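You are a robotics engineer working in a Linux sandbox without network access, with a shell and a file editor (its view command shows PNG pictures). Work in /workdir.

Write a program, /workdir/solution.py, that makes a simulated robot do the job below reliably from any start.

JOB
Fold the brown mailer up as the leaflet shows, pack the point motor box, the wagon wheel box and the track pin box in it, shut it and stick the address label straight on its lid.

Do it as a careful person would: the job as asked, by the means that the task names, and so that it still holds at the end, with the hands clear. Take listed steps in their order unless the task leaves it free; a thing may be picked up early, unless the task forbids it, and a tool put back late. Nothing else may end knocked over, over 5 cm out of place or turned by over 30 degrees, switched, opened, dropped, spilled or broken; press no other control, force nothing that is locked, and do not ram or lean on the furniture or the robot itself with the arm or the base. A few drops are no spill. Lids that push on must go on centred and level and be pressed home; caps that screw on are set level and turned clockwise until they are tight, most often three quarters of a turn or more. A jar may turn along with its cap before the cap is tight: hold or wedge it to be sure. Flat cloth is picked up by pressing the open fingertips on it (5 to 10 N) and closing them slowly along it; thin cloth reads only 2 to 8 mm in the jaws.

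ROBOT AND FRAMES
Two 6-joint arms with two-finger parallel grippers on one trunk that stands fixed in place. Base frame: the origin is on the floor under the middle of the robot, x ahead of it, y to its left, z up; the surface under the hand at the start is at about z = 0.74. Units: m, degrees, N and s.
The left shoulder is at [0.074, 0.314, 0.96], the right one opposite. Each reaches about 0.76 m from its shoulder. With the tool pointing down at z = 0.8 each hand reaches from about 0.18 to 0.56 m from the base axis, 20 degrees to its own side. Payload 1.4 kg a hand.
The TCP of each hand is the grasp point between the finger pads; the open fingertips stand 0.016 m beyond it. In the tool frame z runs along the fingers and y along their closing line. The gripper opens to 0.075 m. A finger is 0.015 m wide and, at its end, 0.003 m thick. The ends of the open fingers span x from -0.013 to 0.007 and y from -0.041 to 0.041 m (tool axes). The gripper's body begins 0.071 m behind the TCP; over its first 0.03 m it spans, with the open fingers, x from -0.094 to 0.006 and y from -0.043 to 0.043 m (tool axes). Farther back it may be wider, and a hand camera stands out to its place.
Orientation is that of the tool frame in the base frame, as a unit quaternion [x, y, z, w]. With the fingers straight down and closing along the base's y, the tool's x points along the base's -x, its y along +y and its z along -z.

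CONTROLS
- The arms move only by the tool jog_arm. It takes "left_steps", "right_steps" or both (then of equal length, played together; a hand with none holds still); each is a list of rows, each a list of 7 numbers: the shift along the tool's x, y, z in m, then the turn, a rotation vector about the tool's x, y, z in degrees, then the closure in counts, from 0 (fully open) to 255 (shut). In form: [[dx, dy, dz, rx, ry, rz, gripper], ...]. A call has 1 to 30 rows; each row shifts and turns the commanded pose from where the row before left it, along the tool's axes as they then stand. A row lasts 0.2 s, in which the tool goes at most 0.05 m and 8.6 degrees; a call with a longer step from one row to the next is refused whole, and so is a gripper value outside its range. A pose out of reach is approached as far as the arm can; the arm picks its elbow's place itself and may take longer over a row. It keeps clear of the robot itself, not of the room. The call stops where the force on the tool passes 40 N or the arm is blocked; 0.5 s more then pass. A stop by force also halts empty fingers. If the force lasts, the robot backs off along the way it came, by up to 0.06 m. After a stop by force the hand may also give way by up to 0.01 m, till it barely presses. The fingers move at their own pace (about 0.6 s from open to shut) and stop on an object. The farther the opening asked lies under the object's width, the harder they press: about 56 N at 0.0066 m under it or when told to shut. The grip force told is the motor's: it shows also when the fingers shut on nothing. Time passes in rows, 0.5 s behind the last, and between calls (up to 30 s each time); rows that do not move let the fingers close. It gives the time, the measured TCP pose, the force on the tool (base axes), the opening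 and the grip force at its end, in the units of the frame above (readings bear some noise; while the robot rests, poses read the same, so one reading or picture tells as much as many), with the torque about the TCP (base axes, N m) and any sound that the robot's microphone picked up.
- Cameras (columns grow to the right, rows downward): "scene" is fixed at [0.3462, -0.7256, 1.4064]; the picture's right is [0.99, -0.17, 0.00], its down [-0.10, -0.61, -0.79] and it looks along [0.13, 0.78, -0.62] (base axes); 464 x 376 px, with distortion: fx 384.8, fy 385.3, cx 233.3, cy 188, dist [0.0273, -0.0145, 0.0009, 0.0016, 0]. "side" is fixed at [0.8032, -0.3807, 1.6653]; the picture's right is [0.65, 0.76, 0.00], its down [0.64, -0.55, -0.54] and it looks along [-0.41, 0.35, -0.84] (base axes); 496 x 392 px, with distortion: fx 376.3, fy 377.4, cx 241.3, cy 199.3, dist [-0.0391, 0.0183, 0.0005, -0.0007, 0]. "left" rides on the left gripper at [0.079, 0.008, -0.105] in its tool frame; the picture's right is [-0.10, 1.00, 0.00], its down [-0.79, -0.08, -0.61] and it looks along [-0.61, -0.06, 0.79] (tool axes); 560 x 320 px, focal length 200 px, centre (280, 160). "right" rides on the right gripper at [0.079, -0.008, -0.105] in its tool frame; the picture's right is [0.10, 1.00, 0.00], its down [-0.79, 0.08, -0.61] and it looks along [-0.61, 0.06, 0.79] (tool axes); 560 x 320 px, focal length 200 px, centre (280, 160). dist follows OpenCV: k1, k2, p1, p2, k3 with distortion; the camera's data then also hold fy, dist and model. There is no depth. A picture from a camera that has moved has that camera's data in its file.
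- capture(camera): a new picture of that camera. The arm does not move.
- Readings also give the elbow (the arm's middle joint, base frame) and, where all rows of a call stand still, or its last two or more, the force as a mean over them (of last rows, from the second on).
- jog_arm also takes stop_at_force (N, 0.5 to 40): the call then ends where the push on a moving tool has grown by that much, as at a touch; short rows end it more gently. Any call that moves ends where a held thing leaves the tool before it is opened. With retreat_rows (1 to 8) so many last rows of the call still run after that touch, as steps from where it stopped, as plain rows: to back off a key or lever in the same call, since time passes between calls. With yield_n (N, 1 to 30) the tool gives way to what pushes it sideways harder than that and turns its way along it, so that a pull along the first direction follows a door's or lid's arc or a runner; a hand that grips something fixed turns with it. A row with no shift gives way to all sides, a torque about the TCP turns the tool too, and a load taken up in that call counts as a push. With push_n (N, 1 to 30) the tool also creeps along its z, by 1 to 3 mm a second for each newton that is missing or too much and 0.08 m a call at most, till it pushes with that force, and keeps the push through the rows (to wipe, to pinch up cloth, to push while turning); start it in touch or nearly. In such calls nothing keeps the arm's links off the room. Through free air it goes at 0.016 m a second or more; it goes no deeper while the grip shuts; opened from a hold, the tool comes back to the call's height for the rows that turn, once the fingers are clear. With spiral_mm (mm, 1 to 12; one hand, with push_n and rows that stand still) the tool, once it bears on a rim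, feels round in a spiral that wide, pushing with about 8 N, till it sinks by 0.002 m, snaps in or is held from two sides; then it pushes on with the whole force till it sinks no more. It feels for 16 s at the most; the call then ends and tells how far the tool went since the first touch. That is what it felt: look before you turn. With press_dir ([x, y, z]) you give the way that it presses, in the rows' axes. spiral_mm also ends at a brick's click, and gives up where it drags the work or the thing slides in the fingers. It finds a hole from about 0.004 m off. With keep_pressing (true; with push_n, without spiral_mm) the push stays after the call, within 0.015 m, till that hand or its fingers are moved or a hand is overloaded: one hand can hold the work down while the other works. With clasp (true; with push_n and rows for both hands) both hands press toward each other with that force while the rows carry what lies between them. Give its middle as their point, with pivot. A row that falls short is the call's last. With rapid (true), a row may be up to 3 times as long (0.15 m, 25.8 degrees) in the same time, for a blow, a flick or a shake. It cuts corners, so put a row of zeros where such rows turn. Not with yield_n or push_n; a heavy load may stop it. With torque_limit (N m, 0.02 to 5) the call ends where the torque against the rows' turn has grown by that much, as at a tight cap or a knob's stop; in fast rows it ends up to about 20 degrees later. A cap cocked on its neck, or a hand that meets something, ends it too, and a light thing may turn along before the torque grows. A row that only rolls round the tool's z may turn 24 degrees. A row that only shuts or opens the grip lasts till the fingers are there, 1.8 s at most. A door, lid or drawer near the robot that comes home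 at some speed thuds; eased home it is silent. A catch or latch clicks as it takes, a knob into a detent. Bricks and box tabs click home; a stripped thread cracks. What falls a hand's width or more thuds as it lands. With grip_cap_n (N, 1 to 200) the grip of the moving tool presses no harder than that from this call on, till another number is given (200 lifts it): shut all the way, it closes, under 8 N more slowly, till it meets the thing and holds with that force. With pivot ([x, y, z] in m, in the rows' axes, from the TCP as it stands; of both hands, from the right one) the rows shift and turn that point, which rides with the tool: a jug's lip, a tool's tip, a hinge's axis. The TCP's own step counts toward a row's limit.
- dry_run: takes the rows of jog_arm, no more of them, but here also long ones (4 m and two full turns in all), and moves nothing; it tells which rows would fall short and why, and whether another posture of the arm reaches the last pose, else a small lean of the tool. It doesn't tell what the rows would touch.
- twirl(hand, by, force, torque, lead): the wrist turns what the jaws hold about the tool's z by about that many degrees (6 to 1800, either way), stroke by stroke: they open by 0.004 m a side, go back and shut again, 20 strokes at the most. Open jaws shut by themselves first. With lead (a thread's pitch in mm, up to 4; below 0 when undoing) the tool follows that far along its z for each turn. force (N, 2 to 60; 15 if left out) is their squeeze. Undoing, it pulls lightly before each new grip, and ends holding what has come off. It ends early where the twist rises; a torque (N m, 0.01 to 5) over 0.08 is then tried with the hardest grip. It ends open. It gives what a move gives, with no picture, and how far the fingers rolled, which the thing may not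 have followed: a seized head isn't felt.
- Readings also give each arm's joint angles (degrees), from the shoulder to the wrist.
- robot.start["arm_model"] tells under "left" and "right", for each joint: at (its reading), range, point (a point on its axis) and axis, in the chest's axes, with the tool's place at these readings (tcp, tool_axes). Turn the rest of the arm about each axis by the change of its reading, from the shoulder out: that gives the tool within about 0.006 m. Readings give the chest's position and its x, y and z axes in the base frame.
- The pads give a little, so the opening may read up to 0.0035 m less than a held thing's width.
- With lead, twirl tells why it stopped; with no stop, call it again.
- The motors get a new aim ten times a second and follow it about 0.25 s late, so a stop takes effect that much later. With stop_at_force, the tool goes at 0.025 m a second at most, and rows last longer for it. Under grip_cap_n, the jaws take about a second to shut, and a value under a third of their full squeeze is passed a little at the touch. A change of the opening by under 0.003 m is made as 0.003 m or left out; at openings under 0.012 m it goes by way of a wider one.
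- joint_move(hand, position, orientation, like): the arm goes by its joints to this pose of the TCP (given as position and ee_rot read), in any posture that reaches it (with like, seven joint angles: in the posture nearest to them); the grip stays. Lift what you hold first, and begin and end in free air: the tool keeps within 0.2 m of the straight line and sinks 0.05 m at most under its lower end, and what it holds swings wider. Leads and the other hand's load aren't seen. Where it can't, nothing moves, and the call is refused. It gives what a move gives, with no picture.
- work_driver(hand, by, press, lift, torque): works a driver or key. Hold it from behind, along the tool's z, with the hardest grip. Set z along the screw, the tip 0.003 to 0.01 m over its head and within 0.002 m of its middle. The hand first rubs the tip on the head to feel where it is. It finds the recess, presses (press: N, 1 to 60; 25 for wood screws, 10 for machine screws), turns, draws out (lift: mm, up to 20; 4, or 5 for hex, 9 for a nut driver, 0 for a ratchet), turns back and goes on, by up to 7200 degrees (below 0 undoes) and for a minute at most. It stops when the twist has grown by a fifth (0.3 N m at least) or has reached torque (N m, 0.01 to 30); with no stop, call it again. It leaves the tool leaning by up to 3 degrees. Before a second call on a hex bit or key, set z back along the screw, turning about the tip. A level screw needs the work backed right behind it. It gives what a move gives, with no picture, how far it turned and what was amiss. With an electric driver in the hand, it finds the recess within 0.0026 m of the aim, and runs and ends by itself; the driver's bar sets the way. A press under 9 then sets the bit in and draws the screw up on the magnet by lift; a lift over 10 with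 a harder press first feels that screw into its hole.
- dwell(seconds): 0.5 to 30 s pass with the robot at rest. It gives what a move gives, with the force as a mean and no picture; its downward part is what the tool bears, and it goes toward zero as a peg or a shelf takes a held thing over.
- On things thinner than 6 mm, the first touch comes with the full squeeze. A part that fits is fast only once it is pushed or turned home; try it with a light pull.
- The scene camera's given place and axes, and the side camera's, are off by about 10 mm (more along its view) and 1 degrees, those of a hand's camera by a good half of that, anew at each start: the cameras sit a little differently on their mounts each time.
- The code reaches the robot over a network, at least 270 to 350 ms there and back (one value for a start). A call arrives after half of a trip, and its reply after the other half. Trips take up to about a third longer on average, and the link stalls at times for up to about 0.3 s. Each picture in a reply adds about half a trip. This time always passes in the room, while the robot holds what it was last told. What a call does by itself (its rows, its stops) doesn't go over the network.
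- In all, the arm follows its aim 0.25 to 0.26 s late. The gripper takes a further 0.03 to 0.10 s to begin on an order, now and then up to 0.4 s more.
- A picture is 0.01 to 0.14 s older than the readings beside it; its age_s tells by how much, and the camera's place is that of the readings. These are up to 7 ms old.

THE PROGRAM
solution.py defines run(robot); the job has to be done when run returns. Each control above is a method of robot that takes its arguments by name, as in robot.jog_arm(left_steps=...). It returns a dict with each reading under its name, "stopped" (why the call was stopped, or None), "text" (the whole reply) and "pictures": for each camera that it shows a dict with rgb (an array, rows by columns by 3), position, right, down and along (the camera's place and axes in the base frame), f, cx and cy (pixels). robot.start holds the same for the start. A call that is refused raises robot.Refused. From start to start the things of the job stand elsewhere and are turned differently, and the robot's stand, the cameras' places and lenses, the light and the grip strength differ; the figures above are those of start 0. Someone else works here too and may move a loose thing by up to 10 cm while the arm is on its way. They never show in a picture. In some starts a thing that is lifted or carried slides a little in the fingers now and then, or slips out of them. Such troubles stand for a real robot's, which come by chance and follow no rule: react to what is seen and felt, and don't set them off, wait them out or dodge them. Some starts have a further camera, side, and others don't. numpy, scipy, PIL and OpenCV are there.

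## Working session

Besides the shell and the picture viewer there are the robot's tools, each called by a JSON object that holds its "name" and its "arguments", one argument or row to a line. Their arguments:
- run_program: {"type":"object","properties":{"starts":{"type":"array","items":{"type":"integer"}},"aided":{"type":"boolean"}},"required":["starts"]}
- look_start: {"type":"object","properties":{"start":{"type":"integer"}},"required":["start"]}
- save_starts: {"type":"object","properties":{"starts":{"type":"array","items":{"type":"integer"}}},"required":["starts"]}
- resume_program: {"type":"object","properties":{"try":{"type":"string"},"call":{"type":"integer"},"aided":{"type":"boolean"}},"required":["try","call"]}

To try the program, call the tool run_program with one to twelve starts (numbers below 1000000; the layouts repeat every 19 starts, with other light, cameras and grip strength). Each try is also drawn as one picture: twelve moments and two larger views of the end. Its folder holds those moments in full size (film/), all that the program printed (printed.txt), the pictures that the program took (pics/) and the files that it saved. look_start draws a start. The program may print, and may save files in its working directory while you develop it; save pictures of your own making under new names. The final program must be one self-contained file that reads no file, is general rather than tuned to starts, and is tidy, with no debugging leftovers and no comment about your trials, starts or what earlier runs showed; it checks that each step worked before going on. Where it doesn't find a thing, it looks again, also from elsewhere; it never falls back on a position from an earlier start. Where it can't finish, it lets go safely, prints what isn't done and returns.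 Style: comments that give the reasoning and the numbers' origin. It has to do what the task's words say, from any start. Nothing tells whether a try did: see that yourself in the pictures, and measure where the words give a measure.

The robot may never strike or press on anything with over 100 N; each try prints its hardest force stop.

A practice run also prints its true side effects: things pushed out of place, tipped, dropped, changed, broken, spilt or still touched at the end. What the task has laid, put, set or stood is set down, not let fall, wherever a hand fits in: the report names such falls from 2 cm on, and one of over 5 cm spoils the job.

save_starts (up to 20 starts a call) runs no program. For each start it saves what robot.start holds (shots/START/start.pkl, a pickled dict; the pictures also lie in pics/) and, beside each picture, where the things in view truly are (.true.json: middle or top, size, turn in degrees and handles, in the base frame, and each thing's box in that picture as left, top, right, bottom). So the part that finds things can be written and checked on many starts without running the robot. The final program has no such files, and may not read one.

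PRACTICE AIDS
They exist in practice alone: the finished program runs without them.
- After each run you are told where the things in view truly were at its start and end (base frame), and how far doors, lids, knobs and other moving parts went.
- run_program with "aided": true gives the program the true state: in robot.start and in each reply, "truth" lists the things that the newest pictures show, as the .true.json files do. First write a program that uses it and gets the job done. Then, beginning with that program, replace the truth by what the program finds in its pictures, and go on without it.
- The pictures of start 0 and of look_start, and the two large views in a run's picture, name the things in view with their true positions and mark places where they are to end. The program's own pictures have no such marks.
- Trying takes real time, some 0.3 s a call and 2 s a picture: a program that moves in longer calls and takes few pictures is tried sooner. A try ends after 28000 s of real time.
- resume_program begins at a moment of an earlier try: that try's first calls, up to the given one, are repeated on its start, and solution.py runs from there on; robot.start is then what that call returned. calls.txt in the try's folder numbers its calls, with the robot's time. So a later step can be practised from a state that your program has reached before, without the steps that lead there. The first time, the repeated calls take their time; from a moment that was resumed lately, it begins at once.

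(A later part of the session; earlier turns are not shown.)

```bash
cd /workdir; cat src/j_close.py
```

```text
# ---------------------------------------------------------------- closing

LID_X = HALF_X + WALL               # the lid's crease on the flat blank
TUCK_X = LID_X + LID
WINGS = [hand + " wing" for hand in HANDS]


def wing_key(job, hand, lid, wing):
    """On a wing from its tip and slightly from outside; this one grip serves to turn both wing and lid."""
    k = SIDE[hand]
    panel = job.mailer.folded({"lid": lid, hand + " wing": wing}).panel(hand + " wing")
    return panel @ astride((LID_X + 62, k * (LID_Y + 43), CARD / 2), (-cosd(33), -k * sind(33), 0), (-sind(33), k * cosd(33), 0))


def wings_in(job):
    job.see("left", {"lid": (-8, 60), **dict.fromkeys(WINGS, (-4, 96))}, least=3, doubt=3)
    return min(job.angles[name] for name in WINGS) > 76 and job.angles["lid"] > 20


def fold_wings(job):
    """Turn both wings in and lower the lid until they stand inside the side walls, which then hold them."""
    rig = job.rig

    def key(hand, lid=None, wing=None):
        """Where the lid leans back, the hands do not follow it: they are at the end of their reach."""
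        return wing_key(job, hand, max(job.angles["lid"], 2) if lid is None else lid, job.angles[hand + " wing"] if wing is None else wing)

    def sweep(lid, wing):
        ends = [(max(job.angles["lid"], 2), lid)] + [(job.angles[name], job.angles[name] if wing is None else wing) for name in WINGS]
        steps = np.linspace(*np.transpose(ends), 2 + int(np.ptp(ends, axis=1).max() / 5))[1:]
        rig.both({hand: [key(hand, step[0], step[1 + i]) for step in steps] for i, hand in enumerate(HANDS)}, 120, 15)
        job.expect(dict(zip(("lid", *WINGS), steps[-1])))

    def act():
        shift_mailer(job, lambda: closing_station(job), move_tray)
        for hand in HANDS:
            job.approach(hand, lambda: withdrawn(key(hand), 45), 30, ranges={"lid": job.angles["lid"] + np.array([-8, 8])})
            job.busy.add(hand)
        rig.both({hand: [key(hand)] for hand in HANDS}, 80, 12)
        for hand in HANDS:
            rig.pinch(hand, 0.8, 4.5)
        if job.angles["lid"] < 12:
            sweep(62, None)         # so that the lid will rest at some 30 degrees, and keep the wings in
        sweep(10, None)
        sweep(10, 90.5)
        sweep(41, 90.3)
        rig.play({hand: [(arm.aim_q, 24)] for hand, arm in job.arms.items()}, may_stop=True)
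        rig.both({hand: [withdrawn(key(hand), 45)] for hand in HANDS}, 80, 15)
        job.busy.clear()
        job.expect({"lid": 36, **dict.fromkeys(WINGS, 87)})

    job.insist("turning the wings in", act, lambda: wings_in(job))


def tuck_key(job, lid, tuck, twist):
    """On the tuck flap from its left edge, so that the last joint turns it; `twist` turns the hand about the vertical."""
    T = job.mailer.folded({"lid": lid, "tuck": tuck}).panel("tuck") @ astride((TUCK_X + 44, 62, CARD / 2), (0, -1, 0), (1, 0, 0))
    return about(carry(T, TIP), UP, twist) @ T


def crease_tuck(job):
    """Bend the tuck flap until it stands at about 50 degrees; a right fingertip keeps the lid from giving way."""
    rig, posture = job.rig, (10, 50, 110, -50, 10, 110)     # the wrist lies level, turned as far in as it goes

    def prop(back):
        """The hand leans far to its own side, which keeps the elbow bent."""
        point = carry(unfold({**job.angles, "lid": job.angles["lid"] + 1})["lid"], (LID_X + 30, -35, -back))
        return job.frame @ tool(point, (0, 42), 90, CORNER + (0, 2, 0))

    def beside(twist):
        """The wrist does not turn as far back as the flap stands; the closing jaws gather it in."""
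        keys = [tuck_key(job, job.angles["lid"], tuck, twist) for tuck in (job.angles["tuck"], max(job.angles["tuck"], 14))]
        return pose(keys[0][:3, 3], keys[1][:3, :3])

    def act():
        job.approach("right", lambda: prop(20), 0)
        rig.go("right", prop(0), speed=40)
        rig.settle("right")
        job.busy.add("right")
        # The wrist's middle joint goes no lower than 2 degrees and loses 5 on the way, so it starts at 9 however the mailer lies.
        a, b = (job.arms["left"].solve(beside(twist), posture)[0][4] for twist in (15, 25))
        twist = np.clip(15 + (9 - a) * 10 / (b - a), -6, 16)
        job.approach("left", lambda: withdrawn(beside(twist), 40), 40, like=posture,
                     ranges={name: job.angles[name] + np.array([-8, 8]) for name in ("lid", "tuck")}, doubt=3)
        lid, tuck = job.angles["lid"], max(job.angles["tuck"], 14)
        rig.go("left", beside(twist), (tuck_key(job, lid + 2, tuck, twist), 10), speed=60, slack=25)
        rig.pinch("left", 0.8, 4.5)
        lid = max(lid - 2, 38)
        job.expect({"lid": lid, "tuck": 54})
        rig.go("left", *(tuck_key(job, lid, a, twist) for a in (*np.linspace(tuck, 98, 7)[1:], 84, 70, 54)), speed=70, slack=25)
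        job.release("left", 25, 40)
        rig.go("right", prop(30))
        job.busy.clear()
        job.expect({"tuck": 48})

    def check():
        job.see("left", {"lid": (20, 70), "tuck": (-10, 90)}, least=2)
        return job.angles["tuck"] > 32

    job.insist("creasing the tuck flap", act, check)


def vee_key(job, lid, tuck, r=54.0, off=3.0, lean=None, opening=None):
    """The left hand's open fingertips: one on the tuck flap, r from its crease, and one so far off the lid.

    With lean and opening given, only the fingertip on the lid is kept in place.
    """
    panels = unfold({"back": 90, "lid": lid, "tuck": tuck})
    on_tuck, on_lid = carry(panels["tuck"], (TUCK_X + r, 20, 0)), carry(panels["lid"], (TUCK_X - 36, 20, -off))
    point, finger = (on_tuck, -1) if lean is None else (on_lid, 1)
    if lean is None:
        span, normal = on_lid - on_tuck, panels["lid"][:3, 2]
        lean = max(0, np.degrees(np.arctan2(span[2], span[0])))
        opening = np.clip(span @ normal / (normal @ (cosd(lean), 0, sind(lean))), 0 if tuck > 70 else 58, OPEN)
    R = turn((0, -lean, 0)) @ fork((0, 0, 0), 0, 25, -90)[:3, :3]
    return job.frame @ pose(point - R @ (CORNER + (0, finger * opening / 2, 0)), R), opening


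def tuck_tip(job):
    """How far the tuck flap's tip is inside the front wall, and how far above it."""
    x, _, z = carry(unfold(job.angles)["tuck"], (TUCK_X + 68, 0, 0))
    return x + HALF_X - CARD / 2, z - WALL


def tucked(job):
    inside, above = tuck_tip(job)
    return above < -3 and (inside > -4 or job.angles["lid"] > 83)     # a flap left outside holds the lid at 75


def tuck_in(job):
    """Bend the tuck flap to 120 degrees, at which its tip passes inside the front wall, and lower the lid.

    The light mailer slides back under this push until it meets a right fingertip. The lid gives way too,
    and the left fingertip slips on the flap, so each step is watched.
    """
    rig, arm = job.rig, job.arms["left"]

    def behind(back):
        return job.frame @ pose((HALF_X + 4 + back, -22, 64), turn((0, 10, 0))) @ fork((0, 0, 0), 0, 52, 90, CORNER)

    def felt(name, crease, finger):
        """The angle at which this panel would lie against a left fingertip."""
        corners = block((-2, 8), [finger * arm.opening / 2], [16])
        x, _, z = carry(inverse(job.mailer.folded({name: 0}).panel(name)) @ arm.now(), corners).T
        return np.degrees(np.arctan2(z - CARD / 2, x - crease)).max()

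    def look():
        """The hand hides much of the lid and a wing hides the flap, so the fingertips' places count for more than the pictures."""
        lid = felt("lid", LID_X, 1)
        job.expect({"lid": lid + 3})
        tuck = felt("tuck", TUCK_X, -1)
        job.expect({"tuck": tuck})
        fit = job.see("left", {"lid": (lid - 3, lid + 16), "tuck": (tuck - 50, tuck + 10)}, least=3, doubt=3)
        job.expect({"lid": max(job.angles["lid"], felt("lid", LID_X, 1) - 1)})
        tuck = felt("tuck", TUCK_X, -1)
        if job.angles["tuck"] < min(tuck - 22, 90) and fit.leads["tuck"] > 10:
            raise Trouble("the flap has slipped from under the finger")
        job.expect({"tuck": tuck})
        B_LOG("    felt", 0, job.angles["lid"], tuck)

    def steer(push, most, off, *way):
        """Lead the spot of the flap that the fingertip is on to where it lies at these angles.

        The command leads the hand by some 12 mm, mostly for the joints' friction; `push` is the share of that which is kept.
        """
        finger, flap = CORNER - (0, arm.opening / 2, 0), job.mailer.panel("tuck")
        r = np.clip(carry(inverse(flap), carry(arm.now(), finger))[0] - TUCK_X, 20, 58)
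        lead = carry(between(arm.now(), arm.true(arm.aim_q), push), finger) - carry(flap, (TUCK_X + r, 20, 0))
        B_LOG("    steer", 0, r, lead, np.array(tuck_tip(job)))
        rig.go("left", *((pose(lead) @ T, w) for T, w in (vee_key(job, *step, min(r, most), off) for step in way)), speed=50, slack=15)
        look()

    job.approach("right", lambda: withdrawn(behind(10), 35), 0)
    rig.go("right", behind(10), speed=40)
    job.busy.add("right")
    lid, tuck = job.angles["lid"], job.angles["tuck"]
    job.approach("left", lambda: vee_key(job, lid - 1, tuck - 15)[0], vee_key(job, lid - 1, tuck - 15)[1])
    job.busy.add("left")
    if np.linalg.norm(gap(job.arms["right"].now(), behind(0))[:3]) > 35:
        raise Trouble("the mailer has moved away")
    rig.go("right", job.arms["right"].pressing(behind(0), -job.frame[:3, 0]), speed=25)
    keys = [vee_key(job, *step) for step in np.linspace((lid + 2, tuck), (51, 92), 4)]
    rig.go("left", *((arm.pressing(T, 1.5 * job.frame[:3, 0]), w) for T, w in keys), speed=50, slack=15)
    look()
    for _ in range(5):
        steer(1, 58, 3, (job.angles["lid"] - 3, job.angles["tuck"] + 8), (46, min(job.angles["tuck"] + 32, 122)))
        if tuck_tip(job)[0] > 6:
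            break
    for off in (-2, -5, -8):    # now the other fingertip leads; let go too early, the tip would spring out over the wall
        if tuck_tip(job)[0] > 2 and tuck_tip(job)[1] > -13:
            steer(0.3, 36, off, ((job.angles["lid"] + 67) / 2, 118), (67, 112))
    if not tucked(job):
        raise Trouble("the flap's tip does not get inside the front wall")
    rig.go("right", behind(10), withdrawn(behind(15), 70), slack=30)
    # The flap is let go before the lid sinks on: bent in too far, its tip would land on the boxes.
    way = ((min(job.angles["lid"] + 3, 69), 28, 56), (69, 20, 62), (71, 12, OPEN))
    rig.go("left", *(vee_key(job, a, 112, 36, 0, lean, w) for a, lean, w in way), speed=50, slack=15)
    job.expect({"lid": 70, "tuck": 100})
    job.busy.discard("right")
    job.park("right")
    rig.go("left", *(vee_key(job, a, 90, 36, 0, (90 - a) / 2, OPEN) for a in (77, 84, 90)), slack=15, stop_at_force=14)
    job.expect({"lid": 86, "tuck": 90})
    job.lift("left")


def press_lid(job):
    """The flap's friction holds the lid wherever it is left, so its front edge is pressed onto the walls; says if it got there."""
    def key(z):
        return job.frame @ tool((-38, 0, z), (12, -12))

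    job.approach("left", lambda: key(110), 0)
    job.rig.go("left", key(TOP + 8), key(TOP), speed=40)
    job.rig.bear("left", 10)
    home = carry(job.arms["left"].now(), TIP)[2] < TABLE + TOP - 1     # 10 N sink a shut lid by some 5 mm
    job.expect({"lid": 91})
    job.lift("left")
    return home


def closing_station(job):
    """Far enough out for the hands to lie level beside the lid, and near enough to reach behind it."""
    return job.station((468, -10, 0), (5, 12, 2))


def close(job):
    felt = [False]

    def act():
        if job.angles["lid"] < 25 and not wings_in(job):
            fold_wings(job)
        if job.angles["tuck"] < 32:
            crease_tuck(job)
        if not tucked(job):
            tuck_in(job)
        felt.append(press_lid(job))

    def check():
        job.see("left", {"lid": (-8, 94), "tuck": (20, 120)}, least=2)
        return job.angles["lid"] > (83 if felt[-1] else 88) and tucked(job)      # the pictures err by up to 5 degrees

    fold_wings(job)
    B_MARK(job, "wings")
    crease_tuck(job)
    B_MARK(job, "tuck")
    job.insist("shutting the lid", act, check)
    job.expect({"lid": 91, "tuck": 90})
    B_MARK(job, "shut")
```

```bash
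cd /workdir; cat src/f_job.py
```

```text
# ---------------------------------------------------------------- what is known, and the basic moves

SAG = 5.5       # degrees by which the back wall stands steeper when the floor is flat than when the blank is tipped
LOOKOUTS = ((420, 330, 0), (340, 200, -50), (330, 400, 50), (520, 250, -60), (400, 60, -75), (330, 120, -120))


class Job:
    """What is known of the table, and the moves that every step is made of."""

    def __init__(self, robot):
        self.rig = Rig(robot)
        self.arms = self.rig.arms
        self.mailer, self.tipped = None, False
        self.edge = 0.0             # the table reaches at least this near the robot
        self.boxes, self.label, self.board, self.leaflet = other_things()
        self.rests = {}
        self.busy = set()           # hands that hold the mailer and must stay

    @property
    def frame(self):
        return self.mailer.frame

    @property
    def angles(self):
        return self.mailer.angles

    def expect(self, angles):
        self.mailer = self.mailer.folded(angles)

    def obstacles(self):
        things = (*self.boxes, self.label, self.board, self.leaflet)
        return {t.name: (t.solid, t.frame) for t in things if t.frame is not None}

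    def world(self, mailer=None):
        return {**self.obstacles(), **(panels_of(mailer or self.lying(self.tipped)) if self.mailer else {})}

    def cameras(self, first=None):
        return list(dict.fromkeys([first or "scene", *self.rig.fixed, *HANDS]))

    # ---- looking

    def lying(self, tipped):
        """While its back wall is half up, the blank may tip back until the lid lies on the table."""
        return self.mailer.folded({"floor": self.angles["back"] - SAG, "back": 0}) if tipped else self.mailer

    def see(self, first=None, ranges=None, least=1, doubt=2.0):
        """Fit the mailer anew, taking one camera after another until its place and the angles with these ranges are certain.

        What a hand's camera shows of that arm's error becomes its trim, so that hand and mailer
        agree where they are about to meet.
        """
        ranges, cameras = ranges or {}, self.cameras(first)

        def measured(tipped, frame):
            wanted = {"floor" if tipped and name == "back" else name: span for name, span in ranges.items()}
            return measure(views, Mailer(frame, self.lying(tipped).angles), wanted)

        def lid_down():
            return fit.angles["back"] < 8 < self.angles["back"] - 7 and fit.angles["floor"] < 10

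        views = [self.rig.look(camera) for camera in cameras[:least - 1]]
        for camera in cameras[least - 1:]:
            views.append(self.rig.look(camera))
            fit = measured(self.tipped, self.frame)
            if fit.met > 70 and fit.share > 0.6 and not lid_down() and all(fit.doubt[c] < doubt and n > 10 for c, n in fit.leads.items()):
                break
        else:
            for tipped in (False, True)[:1 + (15 < self.angles["back"] < 50)]:
                if (fit.share < 0.7 or lid_down()) and tipped != self.tipped:
                    fit = max(fit, measured(tipped, self.frame), key=lambda f: f.score)
                if fit.share < 0.55:    # it has been pushed, or someone has moved it
                    shape = self.lying(tipped)
                    moved = max((fit_mailer(views, Mailer(frame, shape.angles), (12, 12, 0, 0, 0, 5), only=~moved_by(ranges))
                                 for frame in mailer_thing(shape).places(views)), key=lambda f: f.score, default=fit)
                    fit = max(fit, measured(tipped, moved.frame), key=lambda f: f.score)
            if fit.share < 0.4 or fit.met < 60:
                raise Trouble("the mailer is not to be seen in the shape expected")
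        for view, found in zip(views, fit.cameras):
            if view.hand and view.hand not in self.busy:
                self.arms[view.hand].trim = found @ inverse(view.pose) @ self.arms[view.hand].trim
        self.mailer = Mailer(fit.frame, {**self.angles, **{c: fit.angles[c] for name in fit.leads for c in alike(name, 0)}, "floor": 0})
        self.tipped = fit.angles["floor"] > 10
        if self.tipped:
            self.expect({"back": fit.angles["floor"] + SAG})
        return fit

    def spot(self, thing, hand, fixed=False):
        """Find a thing where it was, else anywhere; if need be, the hands go to look from other places."""
        views = [self.rig.look(camera) for camera in (self.rig.fixed if fixed else [hand])]
        rise = 2 * (thing in self.boxes and not fixed)      # a box may lie on something else than its board
        if thing.frame is not None and thing.find(views, thing.frame, rise) and thing.quality > 0.55:
            return
        views += [] if fixed else [self.rig.look(camera) for camera in self.rig.fixed]
        for spy, target in [(None, None)] + [(h, tool((x, y * SIDE[h], 920), (15, 0), facing * SIDE[h]))
                                              for h in (hand, other_hand(hand)) for x, y, facing in LOOKOUTS]:
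            if spy and spy not in self.busy:
                q, miss = self.arms[spy].reach(target)
                if miss > 10 or min(self.room(spy, q, OPEN).values()) < 15:
                    continue
                self.travel(spy, target, OPEN)
                views = [self.rig.look(camera) for camera in (spy, *self.rig.fixed)]
            if thing.find(views):
                return
        raise Trouble(f"the {thing.name} is nowhere to be seen")

    # ---- moving through free air

    def room(self, hand, q, opening):
        return Posture(self.arms[hand], q, opening).room(self.world(), Posture(self.arms[other_hand(hand)]))

    def travel(self, hand, target, opening=None, like=None, yielding=False):
        """Go round everything to a pose; the other hand makes way if it has to and is free to."""
        arm, other = self.arms[hand], other_hand(hand)
        opening = arm.grip if opening is None else opening
        if np.linalg.norm(gap(arm.true(arm.aim_q), target)) > 70:
            arm.trim = np.eye(4)
        goal, miss = arm.reach(target) if like is None else arm.solve(target, like)
        if miss > 15:
            raise Trouble(f"the {hand} hand cannot reach {np.round(target[:3, 3])}")
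        for guard in (0, 12, 24):
            arm.unbias()
            way, stays = None, yielding or other in self.busy or self.parked(other)
            if stays or self.room(hand, goal, opening)["other arm"] > 70:
                ways = (route(arm, goal, opening, self.world(), Posture(self.arms[other]), guard, keep) for keep in (18, 9)[:1 + stays])
                way = next(filter(None, ways), None)
            if way is None and not stays:
                self.travel(other, self.rest(other), yielding=True)
                continue
            if way is None:
                break
            stopped = self.rig.play({hand: self.rig.thin(arm, [(q, opening) for q in way])}, may_stop=True)
            if not stopped or "blocked" in stopped and np.linalg.norm(gap(arm.now(), target)) < 20:
                return
            if "reach" not in stopped:
                raise Trouble(f"the {hand} arm was stopped on its way: {stopped}")
        raise Trouble(f"the {hand} hand finds no free way to {np.round(target[:3, 3])}")

    def rest(self, hand):
        """Where a hand waits: aside, facing the mailer, and hiding the least of it from the fixed cameras."""
        if hand not in self.rests:
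            arm, k = self.arms[hand], SIDE[hand]
            eyes = np.array([View(self.rig.robot.start["pictures"][c]).told[:3, 3] for c in self.rig.fixed])[:, None, None]
            rays = unit(block(range(280, 560, 40), range(-180, 181, 60), [780])[:, None] - eyes)

            def hidden(T):
                balls, radii = arm.links(arm.reach(T)[0])
                balls, radii = np.r_[balls, [carry(T, (-30, 0, -80))]], np.r_[radii, 70]
                return (np.linalg.norm(cross(rays, balls - eyes), axis=-1) < radii + 10).any(-1).mean()

            self.rests[hand] = min((tool((x, k * y, 950), (20 * cosd(facing), -20 * k * sind(facing)), -facing * k) for x, y, facing in
                                    ((320, 370, 65), (270, 470, 50), (200, 540, 30), (440, 400, 70))), key=lambda T: round(8 * hidden(T)))
        return self.rests[hand]

    def parked(self, hand):
        return np.linalg.norm(gap(self.arms[hand].now(), self.rest(hand))) < 50

    def park(self, *hands):
        for hand in hands or HANDS:
            if not self.parked(hand):
                self.travel(hand, self.rest(hand))

    def approach(self, hand, key, opening, like=None, thing=None, **looking):
        """Go to the pose that `key` gives for the mailer, or the thing, as it then is, and look again from there."""
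        for _ in range(3):
            target = key()
            self.travel(hand, target, opening, like)
            arrived = self.arms[hand].aim_q
            if thing:
                self.spot(thing, hand)      # which may send the hand off to look
            else:
                self.see(hand, **looking)
            if self.arms[hand].aim_q is arrived and np.linalg.norm(gap(target, key())) < 12:
                self.rig.go(hand, key(), slack=15)
                return self.rig.settle(hand)
        raise Trouble("it does not stay where it was seen")

    def rating(self, hand, keys, opening, ignore=(), enough=8.0, spare=12.0):
        """The least room, up to enough, that a hand has at these (pose, mailer); it counts against them if they are barely in reach."""
        arm = self.arms[hand]
        worst, q = enough, arm.reach(keys[0][0])[0]
        for target, mailer in keys:
            q, miss = arm.solve(target, q)
            farther = arm.solve(pose(spare * unit((target[:3, 3] - arm.points[0]) * (1, 1, 0))) @ target, q)[1]
            room = Posture(arm, q, opening).room(self.world(mailer))
            worst = min(worst, enough - miss - farther / 3 + 0.5, *(v for n, v in room.items() if not n.startswith(("fingers table", *ignore))))
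        return worst

    def feasible(self, hand, options, opening, ignore=(), enough=8.0, spare=12.0):
        """The first of the options (value, keys) that has enough room, else the best."""
        rated = []
        for value, keys in options:
            rated.append((self.rating(hand, keys, opening, ignore, enough, spare), value))
            if rated[-1][0] >= enough:
                break
        return max(rated, key=lambda r: r[0])[1]

    # ---- holding and letting go

    def hold(self, hand, spots, force, against, shapes=({},), z=CARD + 1):
        """Press the card down with the shut fingertips, in a posture that leaves room for the other hand's poses."""
        arm, other, k = self.arms[hand], self.arms[other_hand(hand)], SIDE[hand]
        q = other.reach(against[0])[0]
        postures = [Posture(other, q := other.solve(T, q)[0], 50) for T in against]
        worlds = [self.world(self.mailer.folded(shape)) for shape in shapes]

        under = ["fingers table"] + ["fingers " + n for n, T in unfold({**self.angles, **shapes[0]}).items() if abs(T[2, 2]) > 0.999]

        def key(choice, up):
            inward, spot, forward, facing = choice
            return self.frame @ tool((*spot, z + up), (forward, -k * inward), -k * facing)

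        def room(choice):
            q, miss = arm.reach(key(choice, 8))
            mine = Posture(arm, q, 0)
            rooms = [v + 12 * (n in under) for world in worlds for n, v in mine.room(world).items()]
            # A nearly straight elbow lurches, and its force readings mean nothing.
            spare = STRETCH * (1 - cosd((q[2] - STRAIGHT) / 2)) - max(arm.overreach(mine.tool), -3)
            return min(20 - miss, spare + 4, *rooms, *(mine.from_arm(p) - 5 for p in postures))

        rated = []
        for choice in product((12, 25, 40), spots, (5, -5, 15, 28), (0, 30, 60, 90)):
            rated.append((room(choice), choice))
            if rated[-1][0] > 16:
                break
        choice = max(rated)[1]
        B_LOG("    hold", round(max(rated)[0]), choice)
        self.approach(hand, lambda: key(choice, 12 + self.tilt(choice[1][0])), 0)
        self.press(hand, key(choice, 0), force)

    def tilt(self, x):
        """How far above the table the floor may stand at this x; a tipped blank leans by up to 37 degrees."""
        return self.tipped * (HALF_X + 10 - x) * 0.75

    def press(self, hand, target, force):
        self.busy.add(hand)
        self.tipped = False
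        self.rig.touch(hand, target, force=force)

    def lift(self, *hands):
        for hand in hands:
            here = self.arms[hand].now()
            self.rig.go(hand, here, raised(here, 25), slack=30, may_stop=True)
            self.busy.discard(hand)
            if self.arms[hand].now()[2, 3] < here[2, 3] + 5:
                raise Trouble(f"the {hand} hand cannot rise")

    def release(self, hand, opening=16, distance=45):
        """Open the jaws and draw the fingers straight back."""
        self.rig.grasp(hand, opening, may_stop=True)
        self.rig.go(hand, withdrawn(self.arms[hand].true(self.arms[hand].aim_q), distance), slack=40)
        self.busy.discard(hand)

    def let_go(self, *hands):
        """After a mishap: free these hands, or both, and take them out of the way."""
        hands = hands or HANDS
        self.busy -= set(hands)
        for hand in hands:
            arm = self.arms[hand]
            arm.load = None
            if not self.parked(hand):
                self.rig.go(hand, (arm.now(), min(arm.opening + 14, OPEN)), may_stop=True, slack=40, grip_cap_n=200)
                here = arm.now()

                def room(way):
                    return sum(min(self.room(hand, arm.solve(pose(t * way) @ here, arm.q)[0], arm.grip).values()) for t in (0.3, 0.6, 1))

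                ways = [45 * unit(a * UP - b * here[:3, 2] + (c, 0, 0)) for a, b, c in ((0.3, 1, 0), (1, 1, 0), (1, 0, 0), (1, 0, 0.7))]
                self.rig.go(hand, pose(max(ways, key=room)) @ here, speed=60, may_stop=True, slack=60)
        for hand in hands:
            try:
                self.park(hand)
            except Trouble:     # hemmed in, as far as is known; above it all there is room
                self.rig.go(hand, raised(self.arms[hand].now(), 90), speed=60, may_stop=True, slack=90)
        self.park(*hands)

    def insist(self, what, act, check, tries=4):
        """Act until the check says that it has worked."""
        upset = False
        for attempt in range(tries + 1):
            try:
                if upset:
                    self.let_go()
                if attempt and check():
                    return
                upset = False
                if attempt < tries:
                    act()
            except (Trouble, self.rig.robot.Refused) as trouble:
                print(f"{what}: {trouble}")
                upset = True
        raise Defeat(what)

    # ---- where to work

    def station(self, nominal, leeway, shapes=({},), hands=(), front=45.0):
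        """A frame near the nominal (x, y, yaw) at which the mailer's shapes and these hand poses (in its frame) clear its neighbours.

        The table must reach `front` mm nearer than its middle. Where the mailer will do as it lies, that is the answer.
        """
        outlines = [np.vstack([carry(T, SLABS[n].points[::3]) for n, T in unfold({**self.angles, **s}).items()]) for s in ({}, *shapes)]
        grips = [carry(T, solid.points[::3]) for T, opening in hands for solid in hand_solids(opening)]
        points, here = np.vstack(outlines + grips), np.r_[self.frame[:2, 3], yaw_of(self.frame)]

        def crowding(place, points, margin):
            return sum(max(margin - solid.distance(carry(inverse(T) @ level(*place), points)).min(), 0) ** 2
                       for solid, T in (*self.obstacles().values(), (STAND, pose((14, 0, 0))))) / 9

        def cost(place):
            on_the_way = sum(crowding(here + t * (place - here), outlines[0], 6) for t in (0.3, 0.65))
            return ((((place - nominal) / leeway) ** 2).sum() + crowding(place, points, 16) + on_the_way
                    + max(self.edge + front - place[0], 0) ** 2 / 16)

        moves = block(*[(-1, 0, 1)] * 3) * leeway
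        place = min([here, *(nominal + 1.5 * moves), *(nominal + np.outer((-4, -3, 3, 4), (0, leeway[1], 0)))], key=cost)
        for scale in (1, 1, 0.5, 0.5, 0.25, 0.25):
            place = min(place + scale * moves, key=cost)
        return self.frame if cost(here) < cost(place) + 1.5 else level(*place)


# ---------------------------------------------------------------- the survey

# Postures from which a hand looks at the blank: shift from the anchor, lean and facing (all for
# the left hand), and opening. They differ in every joint, so that each joint's error shows.
SIGHTS = (((0, 0, 170), (15, -15), -20, 75), ((-20, 50, 110), (0, 0), 0, 0), ((0, 150, 90), (5, -48), 0, 75),
          ((-10, 60, 110), (45, -10), 10, 75), ((40, -30, 110), (30, -10), 30, 0), ((0, 20, 100), (15, -15), -80, 75),
          ((-60, 0, 130), (20, 5), -120, 0), ((60, 40, 90), (35, -25), -40, 75))


def find_neighbours(job, views):
    """Find what lies round the mailer, so that it can be kept clear of."""
    views = [masked(view, job.mailer, PANELS) for view in views]
    for thing in (job.leaflet, *job.boxes, job.board):
        if not thing.find([view for view in views if not view.hand]):
            thing.find(views, lenient=True)
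    job.spot(job.label, "right", fixed=True)
    job.park()


def survey(job):
    """Find the flat blank, and learn from it how the arms and cameras truly stand."""
    rig = job.rig
    job.park("left", "right")
    for _ in range(3):
        views = [rig.look(c) for c in job.cameras()]
        blank = mailer_thing(Mailer(np.eye(4)))
        if not blank.find(views, lenient=True):
            continue
        job.mailer = Mailer(blank.frame)
        job.leaflet.find(views)
        sights = [sight(view, job.mailer) for view in views]
        anchor = np.clip(job.frame[:3, 3], (350, -30, TABLE), (400, 30, TABLE))
        for hand, k in SIDE.items():
            for (x, y, z), lean, facing, opening in SIGHTS:
                target = tool(anchor + (x, k * y, z), (lean[0], k * lean[1]), k * facing)
                q, miss = job.arms[hand].reach(target)
                if miss < 10 and min(job.room(hand, q, opening).values()) > 20:
                    job.travel(hand, target, opening)
                    sights.append(sight(rig.look(hand), job.mailer))
            job.park(hand)
        # The sightings fit together only if the blank has lain still meanwhile.
        again = sight(rig.look("scene"), job.mailer)
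        if not sights[0] or not again or np.linalg.norm(inverse(again[1])[:3, 3] - inverse(sights[0][1])[:3, 3]) > 3:
            continue
        sights = [s for s in sights if s]
        if all(sum(s[0].hand == hand for s in sights) >= 4 for hand in HANDS):
            job.mailer = Mailer(calibrate(rig, sights, job.frame))
            for view, seen, _ in sights:
                view.pose = job.frame @ seen
            find_neighbours(job, [s[0] for s in sights])
            # The blank lay with its nearest corner no more than about 20 mm over the table's edge.
            job.edge = min(carry(T, SLABS[n].points)[:, 0].min() for n, T in zip(PANELS, job.mailer.panels)) + 20
            B_MARK(job, "cal")
            return
    raise Trouble("the flat blank was not seen well enough")
```

```bash
cd /workdir; ./lg 108_96 wings last 90 | cut -c1-260
```

```text
CHECK wings 862 1967s cpu76 [466 -10] -2
[875] approach 1v 0.76/168 moved[-0.3 3.7 -0.9] e[0 -4 0] lid=42/39 tuck=-2/-1
[885] check 2v 0.80/328 moved[9.1 -3.2 -0.8] e[1 -4 0] lid=39/39 tuck=41/40
CHECK tuck 885 2022s cpu77 [474 -12] -3
[890] approach 4v 0.60/459 e[2 -4 1] 
[897] approach 1v 0.91/112 moved[-10.7 3.4 -2.4] e[3 -6 0] 
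[907] look 4v 0.56/264 moved[-6.7 -2.7 -9.9] e[1 -5 0] lid=52/69 tuck=64/56
 felt 0 52.0 90.6
 steer 0 57.7 [8.2 -8.4 3.8] [-16.3 18.2]
[912] look 4v 0.60/307 moved[8.4 -1.8 -2.1] e[-2 -5 1] lid=54/76 tuck=86/70
 felt 0 59.7 100.0
 steer 0 51.8 [18.3 -13.6 14.8] [-7.4 -4.5]
[917] look 4v 0.57/250 moved[7.4 -1.7 0.2] e[-2 -4 0] TILT2 lid=46/71 tuck=111/72
 felt 0 52.2 103.7
 steer 0 49.0 [25.8 -16.2 16 ] [-3.4 9.2]
[922] look 4v 0.57/240 e[-6 -3 1] lid=51/68 tuck=121/81
 felt 0 51.2 110.1
 steer 0 47.4 [33.6 -19.3 18.6] [3.8 8.1]
[927] look 4v 0.60/229 moved[5.9 -1.3 -0.7] e[-0 -4 0] TILT2 lid=42/65 tuck=115/95
 felt 0 47.1 111.7
 steer 0 48.9 [10.1 -9.6 4.7] [6.2 15.1]
[932] look 4v 0.60/293 e[-3 -3 1] lid=82/79 tuck=90/83
 felt 0 82.1 103.4
[942] approach 4v 0.51/446 moved[11.4 -16.5 -11.4] e[9 -19 -11] lid=86/76 tuck=90/49
[947] approach 4v 0.56/457 e[9 -19 -11] lid=86/76 tuck=90/49
[958] check 4v 0.75/554 e[10 -20 -11] lid=74/74 tuck=46/43
[968] approach 1v 0.84/110 e[0 -6 1]
[978] look 4v 0.49/210 e[1 -4 0] lid=44/73 tuck=77/51
 felt 0 44.1 101.1
 steer 0 58.0 [-3.8 1.4 -5.5] [-3.6 27.3]
[983] look 4v 0.51/315 moved[4.8 -1.6 -2.4] e[0 -4 -0] lid=65/85 tuck=70/51
 felt 0 64.6 97.7
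 steer 0 43.5 [7.2 -8.3 6.5] [-9.1 -13.8]
[988] look 4v 0.48/240 e[1 -5 0] lid=37/75 tuck=130/51
 felt 0 37.0 127.5
 steer 0 48.5 [-3.4 -6.6 -0.9] [27.2 25.6]
[993] look 4v 0.49/280 e[0 -5 0] lid=62/86 tuck=119/51
 felt 0 63.2 118.9
[1003] approach 4v 0.53/435 moved[-5.1 6.5 1.5] e[-5 2 2] lid=86/73 tuck=90/50
 bear 0 10 [1.5 0.3 8.4] 834.3
[1014] check 2v 0.80/400 e[-5 3 2] lid=78/77 tuck=45/44
[1034] look 4v 0.51/234 e[1 -4 1] lid=43/76 tuck=45/46
 felt 0 44.0 97.8
 steer 0 58.0 [-3.3 0.2 -7.8] [-6.6 30 ]
[1039] look 4v 0.50/311 e[0 -4 0] lid=53/84 tuck=127/46
 felt 0 52.8 118.7
 steer 0 56.5 [-0.5 -3 -0.2] [13.4 2.5]
[1044] look 4v 0.46/274 e[1 -3 1] lid=62/86 tuck=118/46
 felt 0 63.4 118.2
[1054] approach 4v 0.55/451 moved[-7.6 8.2 2.8] e[-7 5 3] lid=86/74 tuck=90/49
[1064] check 2v 0.81/396 e[-7 5 4] lid=79/78 tuck=45/43
[1080] look 4v 0.55/227 e[1 -5 -0] lid=44/76 tuck=80/50
 felt 0 45.5 98.8
 steer 0 58.0 [-3.2 0.4 -4.2] [-6.4 26 ]
[1085] look 4v 0.50/304 moved[3.6 -0.3 -2 ] e[0 -4 1] lid=57/86 tuck=108/50
 felt 0 58.1 104.6
 steer 0 54.6 [7.1 -8.2 7.6] [-2.5 -3.1]
[1090] look 4v 0.51/261 e[0 -4 0] lid=44/76 tuck=137/49
 felt 0 44.2 127.8
 steer 0 51.3 [-1.5 -5.4 0.3] [25.1 14.6]
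[1095] look 4v 0.48/286 e[0 -4 0] lid=61/85 tuck=120/49
 felt 0 62.6 119.6
[1105] approach 4v 0.54/406 moved[-9.1 8.7 2.3] e[-9 4 3] lid=86/72 tuck=90/49
[1110] approach 4v 0.52/373 moved[-5.2 3.9 1.9] e[-14 8 4] lid=86/72 tuck=90/49
[1121] check 4v 0.76/522 e[-16 10 5] lid=77/76 tuck=47/45
lib.Defeat: shutting the lid
```

```bash
cd /workdir; for s in 102 101 97 99; do echo == $s; ./lg 108_$s wings shut 40 | grep -v "^ felt\|approach 4v" | cut -c1-200; done
```

```text
== 102
CHECK wings 874 1889s cpu75 [470 -12] 2
[877] approach 1v 0.86/119 moved[1 -2.7 1.1] e[2 -4 0]
[887] approach 1v 0.76/169 moved[-2 5.7 -0.6] e[-0 1 -0] lid=41/40 tuck=-1/-1
[899] check 2v 0.75/395 moved[7 -5.4 -2.9] e[1 0 -0] lid=42/40 tuck=40/40
CHECK tuck 899 1950s cpu77 [476 -14] 0
[903] approach 3v 0.63/334 e[3 -1 1]
[918] look 4v 0.74/378 moved[3.3 -1.5 -8.5] e[3 0 1] lid=64/62 tuck=69/71
 steer 0 37.7 [6.7 -9.4 3.1] [-40.7 7.4]
[922] look 3v 0.72/280 moved[6 -1.8 -1.3] e[4 -2 0] lid=58/57 tuck=60/62
 steer 0 23.6 [12.7 -10.7 0.4] [-45.2 33.3]
[927] look 4v 0.52/258 e[2 0 0] lid=52/54 tuck=109/40
 steer 0 20.0 [-9.8 -8.7 9.1] [74.3 22.5]
[931] look 3v 0.69/299 moved[-12 0.7 -3.4] e[4 -2 0] lid=74/74 tuck=39/39
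 steer 0 20.0 [-13.6 -6.9 -6.8] [68.5 58.6]
[936] look 4v 0.75/403 moved[-7.2 4 2.8] e[3 -1 1] lid=83/82 tuck=38/39
 steer 0 20.0 [-11.2 -7.4 -9.9] [54.5 58.9]
[941] look 4v 0.58/308 e[2 -2 0] lid=85/84 tuck=-13/31
 !! shutting the lid: the flap's tip does not get inside the front wall
[949] check 2v 0.72/430 e[2 -2 -1] lid=72/71 tuck=32/32
[951] approach 1v 0.89/171 e[0 -2 0]
[959] approach 3v 0.74/455 e[1 -1 -0] lid=72/71 tuck=31/32
[970] check 2v 0.78/420 moved[3.6 5.2 0.4] e[2 -1 -1] lid=69/69 tuck=41/40
[988] look 4v 0.42/222 moved[2.8 0.5 -1 ] e[2 -2 0] lid=51/71 tuck=64/47
 steer 0 58.0 [8.7 -4.2 2 ] [-22.6 20.7]
[993] look 4v 0.50/256 moved[10.6 1.1 -4.2] e[2 -1 0] lid=53/81 tuck=106/48
 steer 0 54.1 [15.3 -13.4 10.5] [-12.7 1.8]
[998] look 4v 0.43/254 moved[-2.8 1.7 -2 ] e[2 -0 0] lid=39/73 tuck=138/39
 steer 0 53.3 [-1.5 -10.6 0.6] [37.6 18.8]
[1003] look 4v 0.45/262 e[1 -1 0] lid=60/85 tuck=119/39
 steer 0 43.8 [-3.7 -11.1 -0.6] [16.3 -13 ]
== 101
CHECK wings 871 1877s cpu66 [480 -8] 1
[875] approach 2v 0.77/179 e[1 -3 0]
[898] check 2v 0.72/294 moved[3.1 -1 -1.6] e[1 -1 0] lid=41/40 tuck=42/41
CHECK tuck 898 1961s cpu70 [483 -9] -1
[918] look 4v 0.69/239 e[0 -2 -0] lid=60/57 tuck=80/81
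 steer 0 43.6 [12.4 -0.8 3.7] [-32 8.7]
[923] look 4v 0.70/230 moved[6.8 0.2 -2.4] e[0 -2 0] lid=58/54 tuck=89/88
 steer 0 29.1 [17.5 -3.8 4.9] [-23.8 7.7]
[928] look 4v 0.72/243 moved[3.7 1.4 -2 ] e[-0 -1 1] lid=50/49 tuck=100/99
 steer 0 24.3 [21.5 -7.1 2.9] [-8.3 15 ]
[933] look 4v 0.69/259 e[2 -0 -0] lid=50/47 tuck=108/108
 steer 0 20.0 [24.8 -9.1 2.7] [4.2 9.2]
 STOP 934 stopped in row 2 (left hand): the held thing left the tool; the commanded pose is now the measured one
 STOP 935 stopped in row 1 (left hand): the held thing left the tool; the commanded pose is now the measured one
[940] look 4v 0.64/232 moved[12.3 -2.3 -5.9] e[-2 -0 1] lid=42/46 tuck=107/99
 steer 0 25.4 [11.5 -9.1 -2.3] [0 26.2]
[945] look 4v 0.81/290 moved[2.9 -2.4 -0.8] e[1 -2 0] lid=55/52 tuck=106/107
 !! shutting the lid: the flap's tip does not get inside the front wall
 bias 9 right [13 -10 -5 -2 -4 -1] [3 1 -0]
[953] check 2v 0.82/555 moved[-1.1 2.8 -4 ] e[0 1 -4] lid=42/38 tuck=63/65
[972] look 4v 0.73/315 e[0 -3 0] lid=47/47 tuck=94/96
 steer 0 58.0 [5.1 -1.9 -3 ] [-13.4 25.2]
[977] look 4v 0.75/345 e[-1 -2 0] lid=49/49 tuck=120/120
 steer 0 58.0 [2.4 -3.5 -0.5] [12.8 8 ]
[982] look 4v 0.71/329 e[-1 -2 0] lid=61/59 tuck=122/124
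[989] approach 1v 0.80/201 moved[-4.3 1 1.2] e[-6 -1 1] tuck=90/98
 bear 0 10 [-0.8 0.1 2.6] 830.9
 bear 0 10 [-0.3 1.1 3.1] 829.3
 bear 0 10 [-1.7 1.5 4.5] 827.3
 bear 0 10 [0.5 0.5 7.4] 827.2
== 97
CHECK wings 668 1508s cpu51 [471 -17] 0
[680] approach 2v 0.73/241 moved[-2.4 4.1 -0.5] e[2 1 0] lid=41/38 tuck=-5/-1
[690] check 2v 0.76/275 moved[8.9 -3.3 -2.5] e[2 1 -0] lid=42/40 tuck=39/39
CHECK tuck 690 1563s cpu53 [479 -18] -2
[709] look 4v 0.57/199 moved[1.7 -1.2 -8 ] e[3 -0 -0] lid=52/64 tuck=85/61
 steer 0 55.1 [5.9 -9.2 -0.9] [-24 21.7]
[714] look 4v 0.75/298 moved[8.5 -2.2 -2.1] e[4 -1 -0] lid=69/67 tuck=79/80
 steer 0 26.6 [15.4 -12.8 6.5] [-26.7 -17.2]
[718] look 3v 0.77/212 moved[3.3 -0.3 -1 ] e[4 -1 -0] lid=49/47 tuck=81/81
 steer 0 20.0 [20.5 -15.2 -3.1] [-27.1 34.7]
[722] look 3v 0.81/224 e[4 -1 1] lid=52/50 tuck=75/76
 steer 0 20.0 [25.8 -12.7 -3.6] [-35.9 35.8]
 !! shutting the lid: the left hand cannot reach [505 -17 874], by 15 mm
[730] check 2v 0.79/494 moved[-15 3.8 -2.5] e[5 -1 0] lid=54/54 tuck=47/46
[748] look 3v 0.74/271 e[3 -1 -0] lid=57/56 tuck=80/80
 steer 0 45.2 [8.8 -5.3 -0 ] [-28.4 13.6]
[752] look 3v 0.73/264 moved[4.8 -0.1 -2.1] e[2 0 -1] lid=57/56 tuck=94/94
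 steer 0 33.3 [14.5 -10.7 4.4] [-14.9 1.7]
[757] look 4v 0.76/349 moved[4.9 -0 -1.5] e[3 0 -0] lid=49/47 tuck=107/110
 steer 0 25.7 [14.9 -13.7 0.8] [4.6 9.4]
[762] look 4v 0.64/293 e[3 1 0] lid=46/42 tuck=105/119
 steer 0 26.2 [4.8 -8.2 -0.7] [6.1 15.4]
[767] look 4v 0.76/345 e[3 0 0] lid=74/71 tuck=114/104
 steer 0 20.0 [-6 -6.1 -1.9] [66.3 1.5]
[772] look 4v 0.77/336 e[2 0 0] lid=69/68 tuck=107/111
 bear 0 10 [-0.1 0.4 2.7] 828.5
 bear 0 10 [0.4 0.2 3.5] 827.1
 bear 0 10 [2.2 0.1 9.3] 826.6
[794] check 4v 0.77/646 e[3 -0 -0] lid=90/92 tuck=90/88
CHECK shut 794 1823s cpu74 [487 -19] -23
== 99
CHECK wings 729 1593s cpu63 [472 -14] -1
[732] approach 1v 0.94/107 e[0 -1 1]
[741] approach 3v 0.77/447 e[-0 -0 -0] lid=45/41 tuck=-4/-1
[754] check 3v 0.79/566 moved[7.3 -2.9 -1.9] e[0 -0 -1] lid=44/42 tuck=40/41
CHECK tuck 754 1656s cpu67 [479 -17] -3
[756] approach 1v 0.80/78 e[-1 1 -0]
[770] look 3v 0.75/311 e[1 -0 -0] lid=55/55 tuck=83/84
 steer 0 50.2 [10.3 -0.6 1.7] [-27.5 15.4]
[775] look 4v 0.62/311 moved[4.7 1.4 -1.8] e[-2 1 -0] lid=53/54 tuck=108/100
 steer 0 44.6 [13.8 -4.1 5.3] [-6.3 6.6]
[780] look 4v 0.62/343 e[-1 1 -1] lid=49/50 tuck=130/121
 steer 0 39.6 [5.1 -1.3 1.4] [15 6.3]
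[785] look 4v 0.73/388 e[-1 0 -1] lid=61/60 tuck=123/124
[792] approach 1v 0.93/191 e[-1 -0 -0] tuck=90/96
 bear 0 10 [0.4 0.9 3.2] 829.7
 bear 0 10 [0.8 0.7 4.9] 828.4
 bear 0 10 [-0.2 1.4 8.3] 827.9
[807] check 4v 0.80/694 e[-1 0 -0] lid=89/91 tuck=87/88
CHECK shut 807 1785s cpu76 [484 -16] -6
```

```bash
cd /workdir; cat lg; ls runs 2>/dev/null | head; ls
```

```text
#!/bin/bash
# lg RUN_START fromtag totag [n]
awk -v a="^CHECK $2 " -v b="^CHECK $3 " '$0~a{p=1} p{print} $0~b{p=0}' runs/${1/_/_start}/log.txt | grep -Ev '^ *[~^]|^  File|^    [a-z_.]+(\(| =|$)|^    (raise|return|yield|for|if|try)|^Traceback|Ltop=90.*ZZZ' | sed -E 's/\. / /g; s/\.\]/]/g; s/  */ /g; s/\[ /[/g; s/ [LR](top|inner)=90\/[0-9]+//g' | cut -c1-${5:-140} | head -${4:-40}
002_start0
003_start0
004_start0
005_start0
006_start0
007_start0
008_start0
009_start0
010_start0
011_start0
__pycache__
build
cal0.pkl
data.py
dev.py
dr.py
e1.py
ed.py
exp_front.py
fing.py
flat.py
h.py
kin.py
lay.py
lay2.py
lg
mk
mkc.py
ops.py
ov
pics
pp.py
pv.py
runs
shots
show.sh
sl
solution.py
src
src_old
start0
t1.py
t10.py
t11.py
t12.py
t13.py
t14.py
t15.py
t16.py
t17.py
t18.py
t19.py
t2.py
t20.py
t21.py
t22.py
t23.py
t24.py
t25.py
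t26.py
t27.py
t28.py
t29.py
t3.py
t30.py
t31.py
t32.py
t33.py
t34.py
t35.py
t36.py
t4.py
t40.py
t41.py
t42.py
t43.py
t44.py
t45.py
t46.py
t47.py
t48.py
t49.py
t5.py
t50.py
t51.py
t52.py
t53.py
t54.py
t55.py
t56.py
t57.py
t6.py
t60.py
t61.py
t62.py
t63.py
t64.py
t65.py
t66.py
t7.py
t70.py
t71.py
t72.py
t73.py
t74.py
t75.py
t76.py
t77.py
t8.py
t9.py
tools.py
tr.py
units.py
v
```

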